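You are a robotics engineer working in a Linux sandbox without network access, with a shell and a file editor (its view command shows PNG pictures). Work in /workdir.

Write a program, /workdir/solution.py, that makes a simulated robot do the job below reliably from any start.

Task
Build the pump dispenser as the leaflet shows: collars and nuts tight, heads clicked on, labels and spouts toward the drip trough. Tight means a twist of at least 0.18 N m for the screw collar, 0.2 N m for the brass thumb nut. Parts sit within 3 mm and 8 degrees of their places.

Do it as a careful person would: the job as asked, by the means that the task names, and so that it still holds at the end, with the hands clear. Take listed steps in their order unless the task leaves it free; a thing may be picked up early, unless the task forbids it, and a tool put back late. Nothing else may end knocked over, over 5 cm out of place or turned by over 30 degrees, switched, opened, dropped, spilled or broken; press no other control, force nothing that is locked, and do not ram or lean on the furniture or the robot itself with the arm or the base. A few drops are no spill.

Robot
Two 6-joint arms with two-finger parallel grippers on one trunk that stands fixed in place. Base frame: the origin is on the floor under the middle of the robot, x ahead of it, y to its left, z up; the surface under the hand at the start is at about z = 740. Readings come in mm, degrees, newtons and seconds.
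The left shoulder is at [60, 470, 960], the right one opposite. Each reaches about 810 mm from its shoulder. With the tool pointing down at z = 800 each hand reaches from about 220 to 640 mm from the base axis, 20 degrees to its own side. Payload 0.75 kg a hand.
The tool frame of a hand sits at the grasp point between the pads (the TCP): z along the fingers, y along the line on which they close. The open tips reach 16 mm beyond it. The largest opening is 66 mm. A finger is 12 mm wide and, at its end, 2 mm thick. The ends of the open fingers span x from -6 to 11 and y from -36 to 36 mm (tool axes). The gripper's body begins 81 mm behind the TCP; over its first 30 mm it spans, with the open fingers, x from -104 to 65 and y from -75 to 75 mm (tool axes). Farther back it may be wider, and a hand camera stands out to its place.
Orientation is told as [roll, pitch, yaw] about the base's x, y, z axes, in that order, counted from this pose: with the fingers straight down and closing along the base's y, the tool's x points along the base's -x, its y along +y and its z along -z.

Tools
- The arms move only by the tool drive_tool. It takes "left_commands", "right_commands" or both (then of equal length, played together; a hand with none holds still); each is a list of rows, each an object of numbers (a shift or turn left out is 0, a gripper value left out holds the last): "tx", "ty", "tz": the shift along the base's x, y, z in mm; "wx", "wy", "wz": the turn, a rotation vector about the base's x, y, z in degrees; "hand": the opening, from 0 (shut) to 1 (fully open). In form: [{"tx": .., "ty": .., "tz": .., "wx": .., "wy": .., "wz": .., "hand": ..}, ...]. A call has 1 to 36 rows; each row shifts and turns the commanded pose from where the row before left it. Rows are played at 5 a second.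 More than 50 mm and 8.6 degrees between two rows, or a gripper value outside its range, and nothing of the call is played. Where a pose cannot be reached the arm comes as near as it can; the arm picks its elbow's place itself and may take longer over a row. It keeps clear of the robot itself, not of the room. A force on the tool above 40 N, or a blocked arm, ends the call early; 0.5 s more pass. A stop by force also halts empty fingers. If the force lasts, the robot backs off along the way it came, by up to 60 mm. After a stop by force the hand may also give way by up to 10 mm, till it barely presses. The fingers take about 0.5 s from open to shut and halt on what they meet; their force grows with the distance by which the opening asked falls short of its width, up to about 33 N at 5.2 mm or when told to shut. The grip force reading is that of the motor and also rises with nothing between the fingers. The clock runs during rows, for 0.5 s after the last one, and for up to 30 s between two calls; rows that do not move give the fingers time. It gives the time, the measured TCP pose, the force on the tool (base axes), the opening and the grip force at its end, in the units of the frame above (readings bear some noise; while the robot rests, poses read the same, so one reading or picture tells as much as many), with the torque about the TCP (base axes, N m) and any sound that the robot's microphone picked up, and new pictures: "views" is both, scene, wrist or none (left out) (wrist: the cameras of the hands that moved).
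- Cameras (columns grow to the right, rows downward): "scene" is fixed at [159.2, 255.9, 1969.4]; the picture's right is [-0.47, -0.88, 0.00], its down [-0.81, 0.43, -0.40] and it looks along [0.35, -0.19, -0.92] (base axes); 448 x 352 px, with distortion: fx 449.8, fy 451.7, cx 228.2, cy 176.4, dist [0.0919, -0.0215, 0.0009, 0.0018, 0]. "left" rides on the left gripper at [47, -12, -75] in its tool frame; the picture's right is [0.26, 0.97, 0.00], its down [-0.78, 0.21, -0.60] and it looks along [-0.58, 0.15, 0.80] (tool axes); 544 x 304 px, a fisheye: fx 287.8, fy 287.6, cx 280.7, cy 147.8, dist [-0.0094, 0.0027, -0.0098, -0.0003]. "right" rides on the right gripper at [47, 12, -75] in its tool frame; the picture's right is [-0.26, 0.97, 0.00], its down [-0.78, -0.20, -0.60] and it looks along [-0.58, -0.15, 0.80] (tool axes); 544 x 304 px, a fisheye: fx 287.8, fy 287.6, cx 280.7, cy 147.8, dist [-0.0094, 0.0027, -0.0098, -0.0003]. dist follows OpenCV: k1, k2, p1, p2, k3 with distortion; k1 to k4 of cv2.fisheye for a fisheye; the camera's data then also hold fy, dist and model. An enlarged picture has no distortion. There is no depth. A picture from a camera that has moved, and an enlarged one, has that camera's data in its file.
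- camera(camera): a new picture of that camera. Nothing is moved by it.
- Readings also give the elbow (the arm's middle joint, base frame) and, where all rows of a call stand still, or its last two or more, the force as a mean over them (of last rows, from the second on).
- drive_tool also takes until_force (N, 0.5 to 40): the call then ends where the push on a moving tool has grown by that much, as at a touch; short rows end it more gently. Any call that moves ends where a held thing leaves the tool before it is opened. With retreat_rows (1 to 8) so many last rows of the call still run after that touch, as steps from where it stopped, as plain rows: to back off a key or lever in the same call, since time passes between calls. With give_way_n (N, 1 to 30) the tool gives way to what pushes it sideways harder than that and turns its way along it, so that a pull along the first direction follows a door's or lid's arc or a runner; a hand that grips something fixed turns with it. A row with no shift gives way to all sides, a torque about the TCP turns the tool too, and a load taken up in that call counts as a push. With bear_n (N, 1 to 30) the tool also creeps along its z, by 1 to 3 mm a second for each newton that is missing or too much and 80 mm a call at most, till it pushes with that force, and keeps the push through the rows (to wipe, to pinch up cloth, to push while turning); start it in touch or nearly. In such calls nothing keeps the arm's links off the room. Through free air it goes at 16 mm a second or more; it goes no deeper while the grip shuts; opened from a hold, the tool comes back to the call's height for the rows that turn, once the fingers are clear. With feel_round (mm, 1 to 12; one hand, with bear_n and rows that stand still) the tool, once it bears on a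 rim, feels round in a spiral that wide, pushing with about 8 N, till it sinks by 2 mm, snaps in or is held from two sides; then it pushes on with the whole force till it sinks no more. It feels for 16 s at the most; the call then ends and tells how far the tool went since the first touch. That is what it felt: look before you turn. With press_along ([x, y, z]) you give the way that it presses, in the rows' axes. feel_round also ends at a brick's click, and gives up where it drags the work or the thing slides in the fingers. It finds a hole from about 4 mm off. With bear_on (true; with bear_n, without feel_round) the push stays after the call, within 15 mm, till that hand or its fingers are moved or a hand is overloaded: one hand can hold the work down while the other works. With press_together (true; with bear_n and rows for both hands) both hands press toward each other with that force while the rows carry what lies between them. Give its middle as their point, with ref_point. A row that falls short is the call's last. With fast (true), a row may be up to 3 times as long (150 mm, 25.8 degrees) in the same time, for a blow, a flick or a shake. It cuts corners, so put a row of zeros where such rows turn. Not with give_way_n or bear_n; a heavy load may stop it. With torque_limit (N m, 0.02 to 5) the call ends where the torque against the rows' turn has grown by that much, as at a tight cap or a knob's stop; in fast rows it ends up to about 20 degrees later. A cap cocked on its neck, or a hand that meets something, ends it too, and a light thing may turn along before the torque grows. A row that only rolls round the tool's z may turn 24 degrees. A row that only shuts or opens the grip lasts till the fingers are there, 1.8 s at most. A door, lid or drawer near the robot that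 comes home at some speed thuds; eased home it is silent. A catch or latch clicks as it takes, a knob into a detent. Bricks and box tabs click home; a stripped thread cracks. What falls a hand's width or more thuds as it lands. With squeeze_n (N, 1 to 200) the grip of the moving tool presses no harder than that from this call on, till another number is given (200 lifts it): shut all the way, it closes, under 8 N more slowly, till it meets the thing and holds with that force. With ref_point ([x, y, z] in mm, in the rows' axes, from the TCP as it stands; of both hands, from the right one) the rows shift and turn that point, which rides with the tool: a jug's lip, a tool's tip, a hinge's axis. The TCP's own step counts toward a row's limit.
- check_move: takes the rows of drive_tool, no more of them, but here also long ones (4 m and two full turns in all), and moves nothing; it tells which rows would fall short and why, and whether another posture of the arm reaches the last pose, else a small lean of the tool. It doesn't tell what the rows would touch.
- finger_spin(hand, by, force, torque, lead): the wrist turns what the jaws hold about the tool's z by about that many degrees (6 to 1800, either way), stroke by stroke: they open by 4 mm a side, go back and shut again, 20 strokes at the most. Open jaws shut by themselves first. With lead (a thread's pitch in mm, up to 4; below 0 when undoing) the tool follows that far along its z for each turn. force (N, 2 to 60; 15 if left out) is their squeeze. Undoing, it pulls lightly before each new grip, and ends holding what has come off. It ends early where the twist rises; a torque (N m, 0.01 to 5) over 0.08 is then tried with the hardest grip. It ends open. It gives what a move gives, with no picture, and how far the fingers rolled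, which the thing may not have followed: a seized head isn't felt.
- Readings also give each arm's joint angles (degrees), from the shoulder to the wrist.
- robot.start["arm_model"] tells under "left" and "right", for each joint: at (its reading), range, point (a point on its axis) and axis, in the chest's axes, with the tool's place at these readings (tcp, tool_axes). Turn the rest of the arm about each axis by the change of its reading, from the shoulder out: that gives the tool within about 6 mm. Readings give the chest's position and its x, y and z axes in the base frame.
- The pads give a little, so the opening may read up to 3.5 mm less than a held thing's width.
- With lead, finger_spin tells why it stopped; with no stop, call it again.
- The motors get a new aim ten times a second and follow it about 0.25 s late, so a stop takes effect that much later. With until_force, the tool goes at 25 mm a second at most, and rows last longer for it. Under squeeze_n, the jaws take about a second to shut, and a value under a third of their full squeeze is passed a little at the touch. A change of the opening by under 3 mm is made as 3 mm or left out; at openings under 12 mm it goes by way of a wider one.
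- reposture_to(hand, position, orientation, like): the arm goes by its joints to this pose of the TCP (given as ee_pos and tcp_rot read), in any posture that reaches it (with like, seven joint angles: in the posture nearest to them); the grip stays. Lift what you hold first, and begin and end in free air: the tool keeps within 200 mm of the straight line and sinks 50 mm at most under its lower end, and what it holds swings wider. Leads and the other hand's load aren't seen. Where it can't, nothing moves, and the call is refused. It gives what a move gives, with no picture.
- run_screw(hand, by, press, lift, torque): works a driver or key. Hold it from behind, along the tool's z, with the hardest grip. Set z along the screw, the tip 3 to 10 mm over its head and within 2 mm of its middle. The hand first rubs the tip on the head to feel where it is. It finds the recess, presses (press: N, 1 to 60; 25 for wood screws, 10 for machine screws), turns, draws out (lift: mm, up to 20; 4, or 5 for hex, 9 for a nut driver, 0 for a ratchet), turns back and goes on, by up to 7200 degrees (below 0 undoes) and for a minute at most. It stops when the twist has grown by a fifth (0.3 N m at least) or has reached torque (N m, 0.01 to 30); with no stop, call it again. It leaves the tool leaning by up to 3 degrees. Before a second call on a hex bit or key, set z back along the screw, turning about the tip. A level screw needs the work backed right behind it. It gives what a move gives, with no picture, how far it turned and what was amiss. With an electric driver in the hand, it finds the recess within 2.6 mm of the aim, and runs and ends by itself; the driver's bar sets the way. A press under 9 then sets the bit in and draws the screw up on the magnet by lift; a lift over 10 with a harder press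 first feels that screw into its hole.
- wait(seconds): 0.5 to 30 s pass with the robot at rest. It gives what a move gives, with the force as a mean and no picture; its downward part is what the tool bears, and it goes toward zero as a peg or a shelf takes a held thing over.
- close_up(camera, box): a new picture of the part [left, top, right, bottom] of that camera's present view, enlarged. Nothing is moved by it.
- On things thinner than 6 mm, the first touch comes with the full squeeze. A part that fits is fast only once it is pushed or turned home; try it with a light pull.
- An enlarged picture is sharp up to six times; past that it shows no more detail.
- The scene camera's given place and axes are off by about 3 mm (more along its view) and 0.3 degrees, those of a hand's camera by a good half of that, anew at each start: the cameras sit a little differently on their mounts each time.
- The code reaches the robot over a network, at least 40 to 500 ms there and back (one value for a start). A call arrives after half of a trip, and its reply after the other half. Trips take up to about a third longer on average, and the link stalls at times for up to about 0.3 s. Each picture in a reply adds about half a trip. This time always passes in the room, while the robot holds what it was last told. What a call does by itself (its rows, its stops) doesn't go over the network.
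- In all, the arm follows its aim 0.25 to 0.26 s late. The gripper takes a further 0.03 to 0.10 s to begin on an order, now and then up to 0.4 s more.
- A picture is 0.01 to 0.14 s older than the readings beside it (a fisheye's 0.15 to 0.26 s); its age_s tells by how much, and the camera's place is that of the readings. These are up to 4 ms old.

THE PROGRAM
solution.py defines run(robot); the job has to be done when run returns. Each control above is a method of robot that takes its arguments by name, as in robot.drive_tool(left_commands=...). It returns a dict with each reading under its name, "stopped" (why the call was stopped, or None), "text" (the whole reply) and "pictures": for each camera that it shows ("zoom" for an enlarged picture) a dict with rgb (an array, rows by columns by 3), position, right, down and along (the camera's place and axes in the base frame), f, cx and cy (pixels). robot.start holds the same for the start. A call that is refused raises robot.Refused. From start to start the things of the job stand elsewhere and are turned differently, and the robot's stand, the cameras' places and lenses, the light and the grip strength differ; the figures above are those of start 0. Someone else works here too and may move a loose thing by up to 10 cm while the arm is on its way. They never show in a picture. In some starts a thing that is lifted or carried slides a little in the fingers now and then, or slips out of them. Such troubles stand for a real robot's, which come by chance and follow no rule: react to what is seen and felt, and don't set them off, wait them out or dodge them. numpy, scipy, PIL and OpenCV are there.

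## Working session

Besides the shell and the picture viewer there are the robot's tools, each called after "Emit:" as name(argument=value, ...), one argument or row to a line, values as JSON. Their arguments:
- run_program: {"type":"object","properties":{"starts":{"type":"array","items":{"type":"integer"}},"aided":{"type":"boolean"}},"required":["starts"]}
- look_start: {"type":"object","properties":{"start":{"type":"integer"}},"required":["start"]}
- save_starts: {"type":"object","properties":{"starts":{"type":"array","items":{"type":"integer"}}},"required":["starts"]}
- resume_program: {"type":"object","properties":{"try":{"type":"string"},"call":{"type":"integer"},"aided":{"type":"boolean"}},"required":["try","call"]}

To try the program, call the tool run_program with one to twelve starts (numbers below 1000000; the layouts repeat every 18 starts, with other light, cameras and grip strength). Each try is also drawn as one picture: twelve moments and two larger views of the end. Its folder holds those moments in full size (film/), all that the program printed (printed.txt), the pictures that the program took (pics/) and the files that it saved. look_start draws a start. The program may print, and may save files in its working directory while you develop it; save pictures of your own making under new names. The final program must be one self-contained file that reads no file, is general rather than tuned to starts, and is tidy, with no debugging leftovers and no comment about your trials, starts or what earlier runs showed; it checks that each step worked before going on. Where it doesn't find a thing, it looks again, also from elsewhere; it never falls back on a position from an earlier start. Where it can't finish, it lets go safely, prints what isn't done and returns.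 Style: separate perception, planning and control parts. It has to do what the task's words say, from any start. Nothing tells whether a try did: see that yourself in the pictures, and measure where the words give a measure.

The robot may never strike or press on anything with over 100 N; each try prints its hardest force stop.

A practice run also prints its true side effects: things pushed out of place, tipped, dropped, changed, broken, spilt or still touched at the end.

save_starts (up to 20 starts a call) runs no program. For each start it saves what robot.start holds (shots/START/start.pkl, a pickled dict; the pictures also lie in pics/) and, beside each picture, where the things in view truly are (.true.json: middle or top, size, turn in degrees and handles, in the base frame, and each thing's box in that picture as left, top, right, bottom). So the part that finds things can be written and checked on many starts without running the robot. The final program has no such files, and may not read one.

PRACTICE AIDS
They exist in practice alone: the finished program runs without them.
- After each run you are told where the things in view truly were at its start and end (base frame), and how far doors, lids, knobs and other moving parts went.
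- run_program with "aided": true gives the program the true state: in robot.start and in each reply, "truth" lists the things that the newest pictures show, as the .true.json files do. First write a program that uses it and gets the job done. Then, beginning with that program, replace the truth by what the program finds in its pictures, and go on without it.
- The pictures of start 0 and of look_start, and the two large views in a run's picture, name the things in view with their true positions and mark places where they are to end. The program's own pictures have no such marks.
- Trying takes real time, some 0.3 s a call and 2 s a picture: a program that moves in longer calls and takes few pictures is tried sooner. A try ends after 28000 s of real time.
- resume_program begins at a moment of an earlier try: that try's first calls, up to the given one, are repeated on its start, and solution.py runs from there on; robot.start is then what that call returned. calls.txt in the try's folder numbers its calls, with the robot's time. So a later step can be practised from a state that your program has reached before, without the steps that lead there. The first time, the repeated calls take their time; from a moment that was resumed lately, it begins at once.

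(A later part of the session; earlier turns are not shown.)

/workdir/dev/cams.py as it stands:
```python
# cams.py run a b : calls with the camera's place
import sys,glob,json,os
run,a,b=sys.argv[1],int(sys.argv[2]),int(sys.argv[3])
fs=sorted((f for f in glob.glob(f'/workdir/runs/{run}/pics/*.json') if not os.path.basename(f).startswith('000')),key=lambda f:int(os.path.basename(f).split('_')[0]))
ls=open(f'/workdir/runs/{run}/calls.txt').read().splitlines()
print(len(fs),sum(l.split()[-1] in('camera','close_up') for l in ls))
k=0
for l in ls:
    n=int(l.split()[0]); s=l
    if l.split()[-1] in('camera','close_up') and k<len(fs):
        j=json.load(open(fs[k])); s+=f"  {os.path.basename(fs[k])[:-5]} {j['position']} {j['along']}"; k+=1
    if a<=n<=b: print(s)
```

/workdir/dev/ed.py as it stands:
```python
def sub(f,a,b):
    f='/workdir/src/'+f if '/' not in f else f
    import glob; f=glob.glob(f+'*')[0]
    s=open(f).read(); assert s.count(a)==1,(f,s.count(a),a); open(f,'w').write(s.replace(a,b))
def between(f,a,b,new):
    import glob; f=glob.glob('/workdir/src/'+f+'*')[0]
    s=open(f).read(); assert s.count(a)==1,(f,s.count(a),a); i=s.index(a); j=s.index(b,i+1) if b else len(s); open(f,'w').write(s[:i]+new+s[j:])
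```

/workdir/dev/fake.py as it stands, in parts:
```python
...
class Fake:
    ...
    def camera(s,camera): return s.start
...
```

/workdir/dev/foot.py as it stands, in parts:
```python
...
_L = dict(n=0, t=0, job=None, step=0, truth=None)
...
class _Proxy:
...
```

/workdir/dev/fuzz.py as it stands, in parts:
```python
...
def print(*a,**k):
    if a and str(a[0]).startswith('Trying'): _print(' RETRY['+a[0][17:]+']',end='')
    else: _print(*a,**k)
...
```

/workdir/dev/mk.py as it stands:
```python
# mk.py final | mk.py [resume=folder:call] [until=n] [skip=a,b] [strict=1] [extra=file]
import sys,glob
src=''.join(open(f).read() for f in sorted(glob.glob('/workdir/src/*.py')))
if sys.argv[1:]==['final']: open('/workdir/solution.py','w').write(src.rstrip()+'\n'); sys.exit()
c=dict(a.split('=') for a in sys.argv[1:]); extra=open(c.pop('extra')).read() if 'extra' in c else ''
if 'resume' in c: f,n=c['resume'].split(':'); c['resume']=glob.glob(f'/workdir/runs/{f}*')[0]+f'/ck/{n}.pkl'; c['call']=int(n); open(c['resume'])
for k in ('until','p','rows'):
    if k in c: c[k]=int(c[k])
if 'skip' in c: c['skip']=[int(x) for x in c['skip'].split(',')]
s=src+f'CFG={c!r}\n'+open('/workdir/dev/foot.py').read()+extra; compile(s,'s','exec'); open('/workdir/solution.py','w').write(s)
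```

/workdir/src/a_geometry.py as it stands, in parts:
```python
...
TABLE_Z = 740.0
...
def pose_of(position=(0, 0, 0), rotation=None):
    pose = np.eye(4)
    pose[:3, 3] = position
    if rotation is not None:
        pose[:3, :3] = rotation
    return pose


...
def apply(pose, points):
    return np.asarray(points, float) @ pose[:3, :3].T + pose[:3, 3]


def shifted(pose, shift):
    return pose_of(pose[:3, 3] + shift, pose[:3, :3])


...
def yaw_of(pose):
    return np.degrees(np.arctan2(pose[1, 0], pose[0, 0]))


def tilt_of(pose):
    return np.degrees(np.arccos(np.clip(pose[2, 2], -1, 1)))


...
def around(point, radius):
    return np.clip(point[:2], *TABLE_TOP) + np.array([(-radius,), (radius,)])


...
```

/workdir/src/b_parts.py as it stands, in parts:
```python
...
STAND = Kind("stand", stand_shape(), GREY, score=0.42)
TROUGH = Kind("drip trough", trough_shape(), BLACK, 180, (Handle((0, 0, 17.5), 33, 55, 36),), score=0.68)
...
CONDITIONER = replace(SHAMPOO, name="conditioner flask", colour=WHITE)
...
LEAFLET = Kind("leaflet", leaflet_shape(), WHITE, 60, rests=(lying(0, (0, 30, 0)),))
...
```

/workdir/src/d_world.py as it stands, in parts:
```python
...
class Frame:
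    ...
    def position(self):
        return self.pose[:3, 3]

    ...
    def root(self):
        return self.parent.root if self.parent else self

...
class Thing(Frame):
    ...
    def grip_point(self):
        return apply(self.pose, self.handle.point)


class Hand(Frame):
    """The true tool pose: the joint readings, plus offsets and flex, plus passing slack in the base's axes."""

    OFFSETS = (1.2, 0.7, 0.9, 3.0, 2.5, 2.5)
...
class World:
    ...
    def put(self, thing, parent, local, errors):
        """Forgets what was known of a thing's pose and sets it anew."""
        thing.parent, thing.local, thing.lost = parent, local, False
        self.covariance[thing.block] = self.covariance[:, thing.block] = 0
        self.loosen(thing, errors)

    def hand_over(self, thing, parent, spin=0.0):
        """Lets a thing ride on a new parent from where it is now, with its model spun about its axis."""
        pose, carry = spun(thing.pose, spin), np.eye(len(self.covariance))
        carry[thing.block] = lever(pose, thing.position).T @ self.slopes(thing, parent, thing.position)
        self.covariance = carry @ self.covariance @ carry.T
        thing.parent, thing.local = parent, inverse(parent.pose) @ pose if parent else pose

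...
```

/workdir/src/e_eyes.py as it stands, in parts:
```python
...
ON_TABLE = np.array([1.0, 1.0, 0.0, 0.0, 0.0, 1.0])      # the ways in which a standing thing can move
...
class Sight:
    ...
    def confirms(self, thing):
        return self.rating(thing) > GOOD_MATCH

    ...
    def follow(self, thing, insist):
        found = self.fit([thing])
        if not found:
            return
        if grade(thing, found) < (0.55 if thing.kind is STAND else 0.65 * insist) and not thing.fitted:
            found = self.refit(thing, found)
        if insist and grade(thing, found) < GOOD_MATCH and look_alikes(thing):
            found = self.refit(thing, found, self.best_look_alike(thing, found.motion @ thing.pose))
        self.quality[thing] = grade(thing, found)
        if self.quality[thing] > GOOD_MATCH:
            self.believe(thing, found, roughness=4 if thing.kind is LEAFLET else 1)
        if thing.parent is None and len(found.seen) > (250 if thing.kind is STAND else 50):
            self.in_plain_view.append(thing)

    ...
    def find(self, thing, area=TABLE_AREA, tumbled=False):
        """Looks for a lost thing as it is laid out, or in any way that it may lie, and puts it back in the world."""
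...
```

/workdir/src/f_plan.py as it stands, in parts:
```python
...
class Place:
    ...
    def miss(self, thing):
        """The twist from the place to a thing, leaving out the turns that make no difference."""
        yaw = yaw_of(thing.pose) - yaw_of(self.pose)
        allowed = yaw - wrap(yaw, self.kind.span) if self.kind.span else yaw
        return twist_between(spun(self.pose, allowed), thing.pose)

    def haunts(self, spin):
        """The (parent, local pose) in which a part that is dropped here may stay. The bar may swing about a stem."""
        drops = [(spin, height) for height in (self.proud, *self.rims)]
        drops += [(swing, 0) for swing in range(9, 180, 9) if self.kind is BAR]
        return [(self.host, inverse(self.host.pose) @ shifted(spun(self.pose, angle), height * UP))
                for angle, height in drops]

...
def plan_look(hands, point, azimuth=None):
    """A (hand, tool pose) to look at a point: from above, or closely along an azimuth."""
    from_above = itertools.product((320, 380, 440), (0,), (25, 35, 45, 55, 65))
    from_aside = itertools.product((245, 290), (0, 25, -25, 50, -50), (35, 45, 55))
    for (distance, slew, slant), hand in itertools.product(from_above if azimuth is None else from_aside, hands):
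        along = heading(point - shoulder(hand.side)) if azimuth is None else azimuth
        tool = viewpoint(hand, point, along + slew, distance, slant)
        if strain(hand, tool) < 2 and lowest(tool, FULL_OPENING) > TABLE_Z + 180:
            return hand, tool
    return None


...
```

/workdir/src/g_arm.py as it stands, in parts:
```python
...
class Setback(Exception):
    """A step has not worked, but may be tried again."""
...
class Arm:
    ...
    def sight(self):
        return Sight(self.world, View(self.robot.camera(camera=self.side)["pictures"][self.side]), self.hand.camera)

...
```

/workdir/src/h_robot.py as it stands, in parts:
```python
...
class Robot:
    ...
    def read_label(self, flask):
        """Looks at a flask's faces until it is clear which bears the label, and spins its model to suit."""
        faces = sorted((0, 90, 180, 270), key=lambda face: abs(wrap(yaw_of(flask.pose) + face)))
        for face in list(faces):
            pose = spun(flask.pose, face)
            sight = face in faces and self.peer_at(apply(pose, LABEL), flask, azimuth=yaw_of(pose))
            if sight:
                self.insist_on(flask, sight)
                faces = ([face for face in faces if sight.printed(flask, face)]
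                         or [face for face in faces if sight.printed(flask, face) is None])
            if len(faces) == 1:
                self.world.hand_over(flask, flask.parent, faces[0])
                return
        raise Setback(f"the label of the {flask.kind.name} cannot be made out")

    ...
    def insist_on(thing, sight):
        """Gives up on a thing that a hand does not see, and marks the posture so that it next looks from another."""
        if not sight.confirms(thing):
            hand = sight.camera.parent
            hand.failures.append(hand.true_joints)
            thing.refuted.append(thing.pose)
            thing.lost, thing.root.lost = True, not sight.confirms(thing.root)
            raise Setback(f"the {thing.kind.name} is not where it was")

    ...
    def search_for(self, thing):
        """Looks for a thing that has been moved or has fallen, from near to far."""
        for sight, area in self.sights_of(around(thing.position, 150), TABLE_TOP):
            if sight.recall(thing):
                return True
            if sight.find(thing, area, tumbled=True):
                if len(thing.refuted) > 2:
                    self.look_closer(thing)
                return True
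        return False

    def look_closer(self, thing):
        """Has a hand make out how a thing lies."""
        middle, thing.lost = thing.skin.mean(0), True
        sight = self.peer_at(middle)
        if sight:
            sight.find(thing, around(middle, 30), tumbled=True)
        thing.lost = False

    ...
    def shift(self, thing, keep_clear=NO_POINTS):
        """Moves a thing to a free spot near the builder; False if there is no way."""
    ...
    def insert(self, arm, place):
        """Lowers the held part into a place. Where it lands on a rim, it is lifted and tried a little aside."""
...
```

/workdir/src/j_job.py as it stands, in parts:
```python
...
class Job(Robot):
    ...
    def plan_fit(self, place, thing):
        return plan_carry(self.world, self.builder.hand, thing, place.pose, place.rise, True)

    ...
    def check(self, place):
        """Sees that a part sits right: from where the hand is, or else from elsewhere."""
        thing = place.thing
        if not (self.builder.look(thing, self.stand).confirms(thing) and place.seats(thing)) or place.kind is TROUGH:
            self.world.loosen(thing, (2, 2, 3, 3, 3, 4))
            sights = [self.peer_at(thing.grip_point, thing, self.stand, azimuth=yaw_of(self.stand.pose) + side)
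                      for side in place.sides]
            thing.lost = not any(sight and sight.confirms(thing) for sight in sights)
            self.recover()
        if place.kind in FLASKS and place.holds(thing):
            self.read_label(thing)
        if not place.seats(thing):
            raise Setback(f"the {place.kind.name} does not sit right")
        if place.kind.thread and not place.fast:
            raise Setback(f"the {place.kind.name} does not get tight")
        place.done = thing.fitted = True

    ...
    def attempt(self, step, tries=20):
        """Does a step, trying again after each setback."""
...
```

```bash
cd /workdir && python - <<'E'
import sys; sys.path.insert(0,'dev')
from ed import *
sub('e','''        if thing.parent is None and len(found.seen) > (250 if thing.kind is STAND else 50):''',
'''        if thing.parent is None and thing.kind is not LEAFLET and len(found.seen) > (50, 250)[thing.kind is STAND]:''')
sub('f','itertools.product((245, 290), (0, 25','itertools.product((245, 290, 310), (0, 25')
sub('d','''        return apply(self.pose, self.handle.point)
''','''        return apply(self.pose, self.handle.point)

    def refute(self):
        self.refuted.append(self.pose)
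        self.lost = True
''')
sub('h','''            thing.refuted.append(thing.pose)
            thing.lost, thing.root.lost = True, not sight.confirms(thing.root)
''','''            thing.refute()
            thing.root.lost = not sight.confirms(thing.root)
''')
sub('h','''        raise Setback(f"the label of''','''        flask.refute()
        raise Setback(f"the label of''')
sub('h','''            if sight.find(thing, area, tumbled=True):
                if len(thing.refuted) > 2:
                    self.look_closer(thing)
                return True
''','''            if sight.find(thing, area, tumbled=True) and (len(thing.refuted) < 3 or self.look_closer(thing)):
                return True
''')
sub('h','''        """Has a hand make out how a thing lies."""''','''        """Has a hand make out how a thing lies; False if it does not find it there."""''')
sub('h','''        if sight:
            sight.find(thing, around(middle, 30), tumbled=True)
        thing.lost = False
''','''        return bool(sight) and sight.find(thing, around(middle, 30), tumbled=True)
''')
sub('j','''            thing.lost = not any(sight and sight.confirms(thing) for sight in sights)
''','''            thing.lost = not any(sight and sight.confirms(thing) for sight in sights)
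            if thing.lost and place.kind is TROUGH:     # if it were looked for in its seat, one on a rail might pass
                self.world.hand_over(thing, None)
                thing.haunts = []
''')
E
cat > dev/x191.py <<'E'

def run(robot):
    st = dict(robot.start); st["pictures"] = {c: robot.camera(camera=c)["pictures"][c] for c in ("scene", "left", "right")}
    robot.start = st
    robot = _Proxy(robot); job = _L['job'] = Job(robot); _L['step'] = 0
    trough = job.laid_out[job.LAID_OUT.index(TROUGH)]; job.laid_out.remove(trough)
    job.attempt(job.take_stock); job.laid_out.append(trough)
    p = job.places[0]
    job.world.put(trough, job.stand, pose_of(p.offset), (2, 2, 3, 1.5, 4, 1)); trough.fitted = True; trough.haunts = p.haunts(0)
    job.attempt(functools.partial(job.fit, p)); print("done", p.miss(trough).round(1))
E
python dev/mk.py extra=dev/x191.py; awk 'length>120' src/*.py | wc -l; grep -n "def hand_over" -A12 src/d_world.py
```

```text
0
200:    def hand_over(self, thing, parent, spin=0.0):
201-        """Lets a thing ride on a new parent from where it is now, with its model spun about its axis."""
202-        pose, carry = spun(thing.pose, spin), np.eye(len(self.covariance))
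203-        carry[thing.block] = lever(pose, thing.position).T @ self.slopes(thing, parent, thing.position)
204-        self.covariance = carry @ self.covariance @ carry.T
205-        thing.parent, thing.local = parent, inverse(parent.pose) @ pose if parent else pose
206-
207-    def constrain(self, thing, reference, pose, errors):
208-        """Takes in that a thing has a pose, within errors along and about the base's axes."""
209-        information = np.diag(1 / np.square(errors))
210-        self.measure(thing, reference, thing.position, information, information @ twist_between(thing.pose, pose))
211-
212-
```

Emit:
resume_program(
  try="072_start191",
  call=120,
  aided=true,
)

```text
start 191: the program ran to its end; ended at 547 s after 178 calls; force stops 1, the hardest at 40 N; side effects: none; picture: runs/073_start191/film.png
truly, at the start (base frame, mm): dispenser stand middle [601.0, 86.0, 812.0], turned -106.0 degrees; drip trough middle [420.0, 97.0, 749.0], turned -92.0 degrees; shampoo flask middle [341.0, 160.0, 793.0], turned -118.0 degrees; dip tube middle [617.0, 388.0, 821.0], turned -88.0 degrees; conditioner flask middle [533.0, 328.0, 793.0], turned -61.0 degrees; dip tube middle [619.0, 328.0, 821.0], turned -88.0 degrees; body wash flask middle [451.0, 304.0, 793.0], turned -85.0 degrees; dip tube middle [621.0, 268.0, 821.0], turned -88.0 degrees; locking bar middle [648.0, -272.0, 762.0], turned -65.0 degrees; screw collar middle [472.0, -71.0, 748.0], turned -74.0 degrees; pump head middle [589.0, -101.0, 751.0], turned -90.0 degrees; screw collar middle [372.0, -123.0, 748.0], turned -60.0 degrees; pump head middle [462.0, -121.0, 751.0], turned -89.0 degrees; screw collar middle [457.0, -223.0, 748.0], turned -127.0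 degrees; pump head middle [484.0, -170.0, 751.0], turned -96.0 degrees; brass thumb nut middle [336.0, -213.0, 747.0], turned -127.0 degrees
truly, at the end (base frame, mm): dispenser stand middle [348.0, 124.0, 812.0], turned -107.0 degrees; drip trough middle [316.0, 133.0, 759.0], turned -107.0 degrees; shampoo flask middle [337.0, 387.0, 793.0], turned -117.0 degrees; dip tube middle [617.0, 388.0, 821.0], turned -88.0 degrees; conditioner flask middle [533.0, 328.0, 793.0], turned -61.0 degrees; dip tube middle [619.0, 328.0, 821.0], turned -88.0 degrees; body wash flask middle [451.0, 304.0, 793.0], turned -85.0 degrees; dip tube middle [621.0, 268.0, 821.0], turned -88.0 degrees; locking bar middle [648.0, -272.0, 762.0], turned -65.0 degrees; screw collar middle [279.0, -55.0, 748.0], turned -136.0 degrees; pump head middle [589.0, -101.0, 751.0], turned -90.0 degrees; screw collar middle [372.0, -123.0, 748.0], turned -60.0 degrees; pump head middle [462.0, -121.0, 751.0], turned -89.0 degrees; screw collar middle [457.0, -223.0, 748.0], turned -127.0 degrees; pump head middle [484.0, -170.0, 751.0], turned -96.0 degrees; brass thumb nut middle [336.0, -213.0, 747.0], turned -127.0 degrees
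Trying again, as the drip trough does not sit right.
Trying again, as the drip trough is not where it was.
Trying again, as the drip trough is not where it was.
Trying again, as the drip trough is not where it was.
Trying again, as the drip trough is not where it was.
Trying again, as the drip trough is not where it was.
Trying again, as the drip trough is not where it was.
Trying again, as the drip trough is not where it was.
Trying again, as the drip trough is not where it was.
Trying again, as the drip trough is not where it was.
Trying again, as the drip trough is not where it was.
Trying again, as the drip trough is not where it was.
Trying again, as the drip trough is not where it was.
Trying again, as the fingers missed the drip trough.
Trying again, as the fingers missed the drip trough.
Trying again, as the drip trough is not where it was.
done [-0.2  1.8 -0.  -1.4  0.5 -0. ]
```

```bash
cd /workdir; grep -v "move\|opening" runs/073_start191/log.txt | cut -c1-150 | tail -42
```

```text
 116   451   look 0.3s  troug 0.79 d16.8/0.9 | sta69 bod89
 118   454   look 0.1s  troug 0.68 d0.5/0.5 | sta79
 120   456   look 0.1s  troug 0.66 d0.6/0.6 | sta77
 122   458   look 0.0s  troug 0.65 d0.4/0.3 | sta75
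 124   460   look 0.0s  troug 0.66 d0.1/0.1 | sta76
 127   466 SETBACK the fingers missed the drip trough
 127   466   miss [14.6 13.6 10.  -7.6  2.2  1.9] T 750 y-107 t2
 127   466 PICK left troug [330. 150. 760.] cost 9.8 tilt 12
 129   473   look 0.5s  troug 0.54 d18.6/2.7 | sta84 col91 col85
 131   476   look 0.1s  troug 0.05 d0.5/0.2 | sta85 col92
 131   476 SETBACK the drip trough is not where it was
 131   476 RECOVER ck ['stand', 'troug']
 134   482   look 0.2s  | sha81 bod84 col93 col92 hea89
 135   482   look 0.2s  | sta82 sha78 bod82 col93 col92
 135   482   recall troug True 0.52
 135   482   miss [ 0.5 -0.5  5.2  0.1 -0.4  0.3] T 750 y-107 t2
 135   482   miss [ 0.5 -0.5  5.2  0.1 -0.4  0.3] T 750 y-107 t2
 135   482 PICK left troug [314. 137. 755.] cost 12.7 tilt 0
 138   489   look 0.4s  troug 0.64 d2.1/3.9 | sta64 sha88
 140   492   look 0.1s  troug 0.71 d1.0/0.3 | sta82 sha91
 142   494   look 0.1s  troug 0.71 d0.6/0.1 | sta82 sha89
 144   496   look 0.1s  troug 0.74 d0.5/0.1 | sta82 sha90
 146   498   look 0.1s  troug 0.74 d0.4/0.1 | sta82 sha90
 148   500   look 0.1s  troug 0.74 d0.2/0.2 | sta84 sha86
 150   502   look 0.0s  troug 0.76 d0.4/0.1 | sta82
 152   504   look 0.0s  troug 0.77 d0.3/0.1 | sta84
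 154   507 INSERT troug ck
 156   511   look 0.1s  troug 0.85 d2.7/1.7 stand -1.00 d0.2/0.1 | sha91
 158   515   look 0.2s  troug 0.75 d2.1/0.6 stand 0.73 d0.9/0.1 | col86
 160   521   miss [-2.   1.3  8.3  0.3  0.5  0.1] T 756 y-107 t2
 161   521   look 0.1s  troug 0.91 d0.6/0.3 stand 0.83 d0.3/0.1 | 
 163   523   look 0.0s  troug 0.82 d0.3/0.2 stand 0.80 d0.2/0.0 | 
 163   523   miss [-0.4 -0.3  9.2 -0.1  0.2  0.2] T 758 y-106 t1
 164   525   miss [-0.8 -0.9  1.3 -0.4  0.2 -0.1] T 750 y-107 t1
 164   525 FINISH troug ck [-0.2 -0.2  1.2]
 164   525   miss [-0.2 -0.2  1.2 -0.2  0.1 -0.1] T 750 y-107 t1
 170   537   look 0.9s  troug 0.84 d4.1/3.5 stand 0.81 d0.3/0.3 | 
 170   537   miss [ 0.3 -0.5  4.9 -3.   1.6  0.6] T 750 y-107 t0
 173   542   look 0.5s  troug 0.94 d2.1/1.1 stand 0.83 d0.6/0.2 | sha86 bod79
 175   547   look 0.4s  troug 0.93 d4.1/1.1 stand 0.81 d1.2/0.1 | hea85 hea84
 175   547   miss [-0.2  1.8 -0.  -1.4  0.5 -0. ] T 750 y-107 t0
 175   547   miss [-0.2  1.8 -0.  -1.4  0.5 -0. ] T 750 y-107 t0
```

```bash
cd /workdir && grep -v "move\|opening\| miss" runs/073_start191/log.txt | cut -c1-120 | sed -n 16,110p; sed -n 56,62p src/e_eyes.py; sed -n 263,280p src/e_eyes.py; grep -n "GOOD_MATCH =" src/*.py
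```

```text
  30   269   look 0.2s  | sha82 bod84 col93 col92 hea89
  31   269   look 0.3s  | sta81 sha91 bod88 col94 col93
  31   269   recall troug True 0.65
  31   269 PICK left troug [315. 139. 760.] cost 11.8 tilt 0
  34   277   look 0.4s  troug 0.49 d0.9/0.5 | sta80 sha88
  34   277 SETBACK the drip trough is not where it was
  34   277 RECOVER ck ['troug']
  37   283   look 0.3s  | sta81 sha90 bod92 col93 col92
  37   283   recall troug True 0.6
  37   283 PICK left troug [315. 140. 761.] cost 12.5 tilt 0
  40   290   look 0.6s  troug 0.05 d1.3/0.3 | sta84 col84 col86
  40   290 SETBACK the drip trough is not where it was
  40   290 RECOVER ck ['stand', 'troug']
  43   296   look 0.2s  | sha81 bod85 col92 col92 hea89
  44   296   look 0.3s  | sta81 sha89 bod92 col93 col92
  44   296   recall troug True 0.56
  44   296 PICK left troug [315. 139. 761.] cost 12.6 tilt 0
  47   305   look 0.5s  troug 0.14 d1.0/0.6 | sta82 sha89
  47   305 SETBACK the drip trough is not where it was
  47   305 RECOVER ck ['stand', 'troug']
  50   311   look 0.2s  | sha81 bod83 col93 col92 hea89
  51   311   look 0.2s  | sta81 sha89 bod92 col93 col92
  51   311   recall troug True 0.57
  51   311 PICK left troug [315. 139. 761.] cost 13.5 tilt 0
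  54   319   look 0.4s  troug 0.14 d0.7/0.6 | sta82 sha91
  54   319 SETBACK the drip trough is not where it was
  54   319 RECOVER ck ['stand', 'troug']
  57   325   look 0.2s  | sha82 bod85 col92 col92 hea89
  58   325   look 0.3s  | sta81 sha88 bod91 col92 col91
  58   325   recall troug True 0.62
  58   325 PICK left troug [316. 139. 761.] cost 13.5 tilt 0
  61   333   look 0.6s  troug 0.05 d0.8/0.3 | sta85 col82 col84
  61   333 SETBACK the drip trough is not where it was
  61   333 RECOVER ck ['stand', 'troug']
  64   339   look 0.2s  | sha81 bod83 col92 col92 hea89
  65   339   look 0.2s  | sta81 sha89 bod90 col92 col92
  65   339   recall troug True 0.61
  65   339 PICK left troug [315. 139. 761.] cost 13.3 tilt 0
  68   347   look 0.6s  troug 0.05 d0.7/0.2 | sta84 col85 col87
  68   347 SETBACK the drip trough is not where it was
  68   347 RECOVER ck ['stand', 'troug']
  71   354   look 0.2s  | sha83 bod83 col93 col92 hea89
  72   354   look 0.2s  | sta81 sha89 bod91 col92 col91
  72   354   recall troug True 0.61
  72   354 PICK left troug [316. 139. 761.] cost 13.3 tilt 0
  75   362   look 0.5s  troug 0.05 d0.7/0.2 | sta84 col83 col86
  75   362 SETBACK the drip trough is not where it was
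  75   362 RECOVER ck ['stand', 'troug']
  78   368   look 0.2s  | sha82 bod83 col92 col92 hea89
  79   368   look 0.2s  | sta82 sha89 bod89 col92 col92
  79   368   recall troug True 0.58
  79   368 PICK left troug [316. 139. 761.] cost 13.3 tilt 0
  82   376   look 0.4s  troug 0.32 d0.5/0.3 | sta81 sha89
  82   376 SETBACK the drip trough is not where it was
  82   376 RECOVER ck ['troug']
  85   382   look 0.2s  | sta81 sha89 bod90 col93 col92
  85   382   recall troug True 0.6
  85   382 PICK left troug [316. 140. 762.] cost 13.1 tilt 0
  88   389   look 0.5s  troug 0.27 d0.5/0.4 | sta84 sha91
  88   389 SETBACK the drip trough is not where it was
  88   389 RECOVER ck ['troug']
  91   395   look 0.2s  | sta81 sha89 bod90 col93 col91
  91   395   recall troug True 0.61
  91   395 PICK left troug [316. 139. 761.] cost 7.0 tilt 18
  94   404   look 0.6s  troug 0.05 d0.5/0.3 | sta80 col84 col83
  94   404 SETBACK the drip trough is not where it was
  94   404 RECOVER ck ['stand', 'troug']
  97   410   look 0.2s  | sha81 bod83 col92 col92 hea89
  98   410   look 0.3s  | sta81 sha89 bod90 col92 col92
  98   410   recall troug True 0.6
  98   410 PICK left troug [315. 139. 762.] cost 7.2 tilt 22
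 101   421   look 0.6s  troug 0.25 d1.0/0.3 | sta79 col89 col86
 101   421 SETBACK the drip trough is not where it was
 101   421 RECOVER ck ['troug']
 104   427   look 0.3s  | sta81 sha89 bod90 col92 col92
 104   427   recall troug True 0.62
 104   427 PICK left troug [316. 139. 762.] cost 7.4 tilt 18
 107   436   look 0.5s  troug 0.69 d0.8/2.9 | sta82 bod91
 109   439   look 0.1s  troug 0.69 d0.4/0.9 | sta67 bod89
 111   441   look 0.1s  troug 0.62 d0.8/0.3 | sta57
 114   446 PICK left troug [316. 140. 760.] cost 6.6 tilt 10
 116   451   look 0.3s  troug 0.79 d16.8/0.9 | sta69 bod89
 118   454   look 0.1s  troug 0.68 d0.5/0.5 | sta79
 120   456   look 0.1s  troug 0.66 d0.6/0.6 | sta77
 122   458   look 0.0s  troug 0.65 d0.4/0.3 | sta75
 124   460   look 0.0s  troug 0.66 d0.1/0.1 | sta76
 127   466 PICK left troug [330. 150. 760.] cost 9.8 tilt 12
 129   473   look 0.5s  troug 0.54 d18.6/2.7 | sta84 col91 col85
 131   476   look 0.1s  troug 0.05 d0.5/0.2 | sta85 col92
 131   476 SETBACK the drip trough is not where it was
 131   476 RECOVER ck ['stand', 'troug']
 134   482   look 0.2s  | sha81 bod84 col93 col92 hea89
 135   482   look 0.2s  | sta82 sha78 bod82 col93 col92
 135   482   recall troug True 0.52
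 135   482 PICK left troug [314. 137. 755.] cost 12.7 tilt 0
        noise[:3, :3] += np.outer(ray, ray) * share ** 2
        damping = np.linalg.inv(np.eye(6) + found.information @ noise)
        self.world.measure(frame, self.camera, found.pivot, damping @ found.information, damping @ found.pull)

    def track(self, *wanted):
        """Finds the camera's pose from all that stands in view, then the pose of each thing."""
        standing = [thing for thing in self.world.all() if not isinstance(thing.root, Hand)]
def look_alikes(thing):
    """The moves in a thing's own frame that hardly change its outline: a head's turns, a lying flask's end for end."""
    if thing.kind is HEAD and tilt_of(thing.pose) < 45:
        return [pose_of(0 * UP, turn(angle * UP)) for angle in range(3, 360, 3)]
    if thing.kind in FLASKS and tilt_of(thing.pose) > 45:
        return [pose_of(BODY_TOP * UP, turn(OVER))]
    return []


def rocking(pose):
    """The errors of a thing's height and tilt as it rests on the table."""
    return np.full(6, 0.15) if tilt_of(pose) < 45 else np.array([1, 1, 1, 3, 3, 3])


def stitched(views):
    """Joins enlarged pictures from one camera into a single view."""
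    focal = np.median([view.focal[0] for view in views])
    low = np.min([-view.centre / view.focal for view in views], axis=0) * focal
src/e_eyes.py:6:GOOD_MATCH = 0.5
```

```bash
cd /workdir && python - <<'E'
import sys; sys.path.insert(0,'dev')
from ed import *
sub('e','''    """The moves in a thing's own frame that hardly change its outline: a head's turns, a lying flask's end for end."""
''','''    """Moves in a thing's own frame that hardly change its outline: a trough slid, a head turned, a flask reversed."""
    if thing.kind is TROUGH:
        return [pose_of(slide) for slide in itertools.product((-4, 0, 4), range(-16, 17, 4), (-8, -4, 0, 4))]
''')
E
python dev/mk.py extra=dev/x191.py; awk 'length>120' src/*.py | wc -l
```

```text
0
```

Emit:
resume_program(
  try="072_start191",
  call=120,
  aided=true,
)

```text
start 191: the program ran to its end; ended at 315 s after 67 calls; force stops 0; side effects: none; picture: runs/074_start191/film.png
truly, at the start (base frame, mm): dispenser stand middle [601.0, 86.0, 812.0], turned -106.0 degrees; drip trough middle [420.0, 97.0, 749.0], turned -92.0 degrees; shampoo flask middle [341.0, 160.0, 793.0], turned -118.0 degrees; dip tube middle [617.0, 388.0, 821.0], turned -88.0 degrees; conditioner flask middle [533.0, 328.0, 793.0], turned -61.0 degrees; dip tube middle [619.0, 328.0, 821.0], turned -88.0 degrees; body wash flask middle [451.0, 304.0, 793.0], turned -85.0 degrees; dip tube middle [621.0, 268.0, 821.0], turned -88.0 degrees; locking bar middle [648.0, -272.0, 762.0], turned -65.0 degrees; screw collar middle [472.0, -71.0, 748.0], turned -74.0 degrees; pump head middle [589.0, -101.0, 751.0], turned -90.0 degrees; screw collar middle [372.0, -123.0, 748.0], turned -60.0 degrees; pump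 head middle [462.0, -121.0, 751.0], turned -89.0 degrees; screw collar middle [457.0, -223.0, 748.0], turned -127.0 degrees; pump head middle [484.0, -170.0, 751.0], turned -96.0 degrees; brass thumb nut middle [336.0, -213.0, 747.0], turned -127.0 degrees
truly, at the end (base frame, mm): dispenser stand middle [350.0, 122.0, 812.0], turned -107.0 degrees; drip trough middle [318.0, 133.0, 759.0], turned -107.0 degrees; shampoo flask middle [337.0, 387.0, 793.0], turned -117.0 degrees; dip tube middle [617.0, 388.0, 821.0], turned -88.0 degrees; conditioner flask middle [533.0, 328.0, 793.0], turned -61.0 degrees; dip tube middle [619.0, 328.0, 821.0], turned -88.0 degrees; body wash flask middle [451.0, 304.0, 793.0], turned -85.0 degrees; dip tube middle [621.0, 268.0, 821.0], turned -88.0 degrees; locking bar middle [648.0, -272.0, 762.0], turned -65.0 degrees; screw collar middle [279.0, -55.0, 748.0], turned -136.0 degrees; pump head middle [589.0, -101.0, 751.0], turned -90.0 degrees; screw collar middle [372.0, -123.0, 748.0], turned -60.0 degrees; pump head middle [462.0, -121.0, 751.0], turned -89.0 degrees; screw collar middle [457.0, -223.0, 748.0], turned -127.0 degrees; pump head middle [484.0, -170.0, 751.0], turned -96.0 degrees; brass thumb nut middle [336.0, -213.0, 747.0], turned -127.0 degrees
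Trying again, as the drip trough does not sit right.
done [ 0.3  3.  -0.3 -1.5  0.3 -0.1]
```

```bash
cd /workdir; grep -v "move\|opening" runs/074_start191/log.txt | cut -c1-130 | tail -42
cat > dev/x185.py <<'E'

def run(robot):
    st = dict(robot.start); st["pictures"] = {c: robot.camera(camera=c)["pictures"][c] for c in ("scene", "left", "right")}
    robot.start = st
    robot = _Proxy(robot); job = _L['job'] = Job(robot); _L['step'] = 0
    c = job.laid_out[job.LAID_OUT.index(CONDITIONER)]
    job.attempt(job.take_stock)
    print("leaflet", job.leaflet.lost)
    job.world.put(c, None, shifted(CONDITIONER.rests[2], (769, -6, TABLE_Z)), ON_TABLE)
    p = job.places[2]
    def step():
        if job.plan_fit(p, c).cost == np.inf and tilt_of(c.pose) > 45: print("shift", job.shift(c))
        job.read_label(c)
    job.attempt(step); print("done", c.position.round(), yaw_of(c.pose))
E
python dev/mk.py extra=dev/x185.py
```

```text
  14   232   mount [-0.4 -1.5  0.3  0.  -0.   0. ]
  17   240   look 1.7s  stand 0.69 d17.5/4.1 | rac83 bod74 con68 bar76 lea87 tub55 hea86 hea82 hea87
  17   240   mount [-1.2 -1.3 -1.6  0.  -0.1  0. ]
  17   240   miss [ 0. -0.  0.  0.  0.  0.] T 750 y-106 t4
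  17   240   miss [ 0. -0.  0.  0.  0.  0.] T 750 y-106 t4
  18   240   look 1.3s  troug 0.85 d12.2/7.0 stand 0.73 d0.3/0.0 | rac86 bod75 con67 bar76 lea75 hea86 hea82 hea88
  18   240   miss [ 4.6 11.3  1.  -0.7 -6.9  1. ] T 750 y-106 t4
  20   247   look 0.5s  troug 0.78 d1.1/5.9 stand 0.74 d3.8/0.5 | sha83 bod73
  22   252   look 0.4s  troug 0.94 d3.5/1.7 stand 0.78 d2.4/0.3 | hea84 hea82
  22   252   miss [ 3.4 12.9  2.8  0.3 -0.2  1.1] T 750 y-106 t4
  22   252 SETBACK the drip trough does not sit right
  22   252   miss [ 3.4 12.9  2.8  0.3 -0.2  1.1] T 750 y-106 t4
  22   252   miss [ 3.4 12.9  2.8  0.3 -0.2  1.1] T 750 y-106 t4
  22   252 PICK left troug [319. 148. 753.] cost 12.0 tilt 0
  25   258   look 0.6s  troug 0.94 d1.1/1.8 | sta81 col85
  27   260   look 0.1s  troug 0.79 d0.5/0.3 | sta82 col88
  29   262   look 0.1s  troug 0.80 d0.1/0.2 | sta81 col89
  31   265   look 0.1s  troug 0.89 d0.3/0.2 | sta81 col91
  33   267   look 0.1s  troug 0.81 d0.1/0.1 | sta82 col91
  35   269   look 0.1s  troug 0.88 d0.1/0.1 | sta81 col91
  37   272 INSERT troug ck
  39   276   look 0.2s  troug 0.91 d0.7/1.5 stand 0.82 d0.4/0.1 | col89
  40   278   miss [ 0.7  1.1  7.7  0.   0.  -0.1] T 757 y-107 t1
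  41   278   look 0.1s  troug 0.93 d0.2/0.1 stand 0.81 d0.1/0.1 | col86
  43   280   look 0.1s  troug 0.93 d0.1/0.0 stand 0.81 d0.1/0.0 | col85
  45   282   look 0.1s  troug 0.94 d0.0/0.0 stand 0.79 d0.1/0.0 | col85
  45   282   miss [ 1.   0.2  8.8 -0.1 -0.1 -0.1] T 758 y-107 t1
  46   284   miss [ 1.7 -0.2  3.5 -0.2 -0.4 -0.1] T 753 y-107 t3
  47   286   miss [ 0.1  1.5  9.2  0.2 -0.3 -0. ] T 758 y-107 t3
  48   286   look 0.1s  troug 0.83 d1.0/0.3 stand 0.79 d0.2/0.1 | col85
  50   288   look 0.1s  troug 0.90 d0.2/0.1 stand 0.81 d0.2/0.0 | col85
  52   289   look 0.1s  troug 0.81 d0.2/0.0 stand 0.83 d0.1/0.0 | col86
  52   289   miss [-0.2  0.4  8.2 -0.   0.1 -0.2] T 756 y-107 t3
  53   292   miss [ 0.7  0.6  1.1  0.1 -0.3  0.1] T 750 y-107 t2
  53   292 FINISH troug ck [0.2 0.1 1.1]
  53   292   miss [ 0.2  0.1  1.1  0.  -0.1  0.1] T 750 y-107 t2
  59   304   look 0.9s  troug 0.95 d2.9/0.9 stand 0.85 d0.3/0.0 | col87
  59   304   miss [-0.1  2.9  0.9 -0.7 -0.4 -0.2] T 750 y-107 t0
  62   310   look 0.5s  troug 0.94 d1.9/2.1 stand 0.81 d2.0/0.4 | sha85 bod76
  64   315   look 0.4s  troug 0.94 d1.1/0.8 stand 0.80 d0.6/0.1 | hea87 hea84
  64   315   miss [ 0.3  3.  -0.3 -1.5  0.3 -0.1] T 750 y-107 t0
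  64   315   miss [ 0.3  3.  -0.3 -1.5  0.3 -0.1] T 750 y-107 t0
```

Emit:
resume_program(
  try="072_start185",
  call=72,
  aided=true,
)

```text
start 185: the program crashed; ended at 267 s after 58 calls; force stops 0; side effects: none; picture: runs/075_start185/film.png
truly, at the start (base frame, mm): dispenser stand middle [520.0, 39.0, 812.0], turned -94.0 degrees; drip trough middle [404.0, 86.0, 749.0], turned -93.0 degrees; shampoo flask middle [478.0, 259.0, 793.0], turned -94.0 degrees; dip tube middle [646.0, 275.0, 821.0], turned -90.0 degrees; conditioner flask middle [339.0, 258.0, 793.0], turned -97.0 degrees; dip tube middle [646.0, 215.0, 821.0], turned -90.0 degrees; body wash flask middle [348.0, 332.0, 793.0], turned -83.0 degrees; dip tube middle [647.0, 155.0, 821.0], turned -90.0 degrees; locking bar middle [608.0, -258.0, 762.0], turned -82.0 degrees; screw collar middle [345.0, -108.0, 748.0], turned -69.0 degrees; pump head middle [635.0, -62.0, 751.0], turned -99.0 degrees; screw collar middle [383.0, -191.0, 748.0], turned -83.0 degrees; pump head middle [523.0, -167.0, 751.0], turned -58.0 degrees; screw collar middle [437.0, -199.0, 748.0], turned -89.0 degrees; pump head middle [513.0, -322.0, 751.0], turned -103.0 degrees; brass thumb nut middle [324.0, -294.0, 747.0], turned -79.0 degrees
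truly, at the end (base frame, mm): dispenser stand middle [520.0, 39.0, 812.0], turned -94.0 degrees; drip trough middle [404.0, 86.0, 749.0], turned -93.0 degrees; shampoo flask middle [408.0, 456.0, 793.0], turned -93.0 degrees; dip tube middle [646.0, 275.0, 821.0], turned -90.0 degrees; conditioner flask middle [539.0, 489.0, 793.0], turned -82.0 degrees; dip tube middle [646.0, 215.0, 821.0], turned -90.0 degrees; body wash flask middle [348.0, 332.0, 793.0], turned -83.0 degrees; dip tube middle [647.0, 155.0, 821.0], turned -90.0 degrees; locking bar middle [608.0, -258.0, 762.0], turned -82.0 degrees; screw collar middle [345.0, -108.0, 748.0], turned -69.0 degrees; pump head middle [635.0, -62.0, 751.0], turned -99.0 degrees; screw collar middle [383.0, -191.0, 748.0], turned -83.0 degrees; pump head middle [523.0, -167.0, 751.0], turned -58.0 degrees; screw collar middle [437.0, -199.0, 748.0], turned -89.0 degrees; pump head middle [513.0, -322.0, 751.0], turned -103.0 degrees; brass thumb nut middle [324.0, -294.0, 747.0], turned -79.0 degrees
Traceback (most recent call last):
  File "solution.py", line 2857, in run
    job.attempt(job.take_stock)
    ~~~~~~~~~~~^^^^^^^^^^^^^^^^
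  File "solution.py", line 2672, in attempt
    return step()
  File "solution.py", line 2519, in take_stock
    raise Setback("not found: " + ", ".join(thing.kind.name for thing in self.laid_out if thing.lost))
          ~~~~~~~^^^^^^^^^^^^^^^^^^^^^^^^^^^^^^^^^^^^^^^^^^^^^^^^^^^^^^^^^^^^^^^^^^^^^^^^^^^^^^^^^^^^^
  File "solution.py", line 2744, in new
    if after: after(s, r, x, *a, **k)
              ~~~~~^^^^^^^^^^^^^^^^^^
  File "solution.py", line 2803, in <lambda>
    hook(Setback, '__init__', None, lambda s, r, x, *a: _fatal(s, *a))
                                                        ~~~~~~^^^^^^^
  File "solution.py", line 2802, in _fatal
    if 'cannot be found' in a[0] or 'not found' in a[0]: raise RuntimeError(a[0])
                                                         ^^^^^^^^^^^^^^^^^^^^^^^^
RuntimeError: not found: shampoo flask
```

```bash
cd /workdir; grep -v "move\|opening" runs/075_start185/log.txt | cut -c1-130 | tail -70;  python dev/cams.py 075_start185 0 500 | grep camera | tail -22
```

```text
  12   154   look 0.0s  | lea77
  12   154   find shamp False [0. 0. 0.] 0 0
  12   154   find condi False [0. 0. 0.] 0 0
  14   166   look 0.2s  | bod71
  14   166   find shamp False [0. 0. 0.] 0 0
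  16   170   look 0.2s  | con77
  16   170   find shamp False [0. 0. 0.] 0 0
  18   175   look 0.6s  | sta72 tro61 rac76 con67 lea97 hea86
  18   175   find shamp False [0. 0. 0.] 0 0
  20   180   look 0.1s  | rac84 lea90
  20   180   find shamp False [0. 0. 0.] 0 0
  23   187   look 2.6s  | sta71 tro59 rac89 bar92 lea66 hea94 hea90 hea9
  23   187   find shamp False [0. 0. 0.] 0 0
  26   197   look 0.3s  | sta66 tro89 rac85 bod74 lea93
  26   197   find shamp False [0. 0. 0.] 0 0
  28   201   look 0.5s  | sta66 rac67 bar93 lea96 hea81 hea88
  28   201   find shamp False [0. 0. 0.] 0 0
  31   210   look 0.5s  | sta68 rac24 bar92 lea40 hea90
  31   210   find shamp False [0. 0. 0.] 0 0
  31   210   find rack False [646. 216. 740.] 0 0
  34   218   look 0.4s  | sta69 tro92 bod80 bar67 lea88 hea81 hea82
  34   218   find shamp False [0. 0. 0.] 0 0
  34   218   find rack False [645. 216. 740.] 0 0
  37   226   look 0.4s  | sta69 tro91 con66 bar92 col92 col91 col86 hea91
  37   226   find shamp False [0. 0. 0.] 0 0
  40   234   look 0.4s  | sta73 tro93 rac78 con70 lea93
  40   234   find shamp False [0. 0. 0.] 0 0
  43   240   look 0.3s  | tro65 bar93 lea39 col91 hea94
  43   240   find shamp False [0. 0. 0.] 0 0
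  46   247   look 0.3s  | sta67 rac64 lea86 hea84
  46   247   find shamp False [0. 0. 0.] 0 0
  49   254   look 0.3s  | sta74 bar87 hea82
  49   254   find shamp False [0. 0. 0.] 0 0
  51   258   look 0.5s  | sta67 rac86 bar86 lea83 nut68 col83 hea88 hea83 hea87
  51   258   find shamp False [0. 0. 0.] 0 0
  53   262   look 0.2s  | hea89 hea71
  53   262   find shamp False [0. 0. 0.] 0 0
  55   266   look 0.0s  | 
  55   266   find shamp False [0. 0. 0.] 0 0
  55   266 SETBACK not found: shampoo flask
65 130.6 s camera  159_right [576.4, -482.9, 1032.6] [0.5786, -0.1327, -0.8048]
73 146.6 s camera
74 147.1 s camera
75 147.5 s camera
79 154.0 s camera
89 166.7 s camera
91 170.8 s camera
93 175.2 s camera
95 180.0 s camera
98 187.2 s camera
101 197.0 s camera
103 201.7 s camera
106 210.1 s camera
109 218.3 s camera
112 226.4 s camera
115 234.1 s camera
118 240.6 s camera
121 247.2 s camera
124 254.1 s camera
126 258.3 s camera
128 262.3 s camera
130 266.2 s camera
```

```bash
cd /workdir && python dev/mk.py final && awk 'length>120' solution.py | wc -l && wc -l solution.py && cp solution.py keep/solution_v19_final.py && rm -rf keep/src_v19 && cp -r src keep/src_v19 && diff keep/solution_v18_final.py solution.py; du -sh runs; python -m pyflakes solution.py 2>&1 | head
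```

```text
0
2698 solution.py
889a890,893
>     def refute(self):
>         self.refuted.append(self.pose)
>         self.lost = True
> 
1140c1144
<         if thing.parent is None and len(found.seen) > (250 if thing.kind is STAND else 50):
---
>         if thing.parent is None and thing.kind is not LEAFLET and len(found.seen) > (50, 250)[thing.kind is STAND]:
1297c1301,1303
<     """The moves in a thing's own frame that hardly change its outline: a head's turns, a lying flask's end for end."""
---
>     """Moves in a thing's own frame that hardly change its outline: a trough slid, a head turned, a flask reversed."""
>     if thing.kind is TROUGH:
>         return [pose_of(slide) for slide in itertools.product((-4, 0, 4), range(-16, 17, 4), (-8, -4, 0, 4))]
1552c1558
<     from_aside = itertools.product((245, 290), (0, 25, -25, 50, -50), (35, 45, 55))
---
>     from_aside = itertools.product((245, 290, 310), (0, 25, -25, 50, -50), (35, 45, 55))
2150a2157
>         flask.refute()
2159,2160c2166,2167
<             thing.refuted.append(thing.pose)
<             thing.lost, thing.root.lost = True, not sight.confirms(thing.root)
---
>             thing.refute()
>             thing.root.lost = not sight.confirms(thing.root)
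2187,2189c2194
<             if sight.find(thing, area, tumbled=True):
<                 if len(thing.refuted) > 2:
<                     self.look_closer(thing)
---
>             if sight.find(thing, area, tumbled=True) and (len(thing.refuted) < 3 or self.look_closer(thing)):
2194c2199
<         """Has a hand make out how a thing lies."""
---
>         """Has a hand make out how a thing lies; False if it does not find it there."""
2197,2199c2202
<         if sight:
<             sight.find(thing, around(middle, 30), tumbled=True)
<         thing.lost = False
---
>         return bool(sight) and sight.find(thing, around(middle, 30), tumbled=True)
2607a2611,2613
>             if thing.lost and place.kind is TROUGH:     # if it were looked for in its seat, one on a rail might pass
>                 self.world.hand_over(thing, None)
>                 thing.haunts = []
1.3G	runs
python3.13: No module named pyflakes
```

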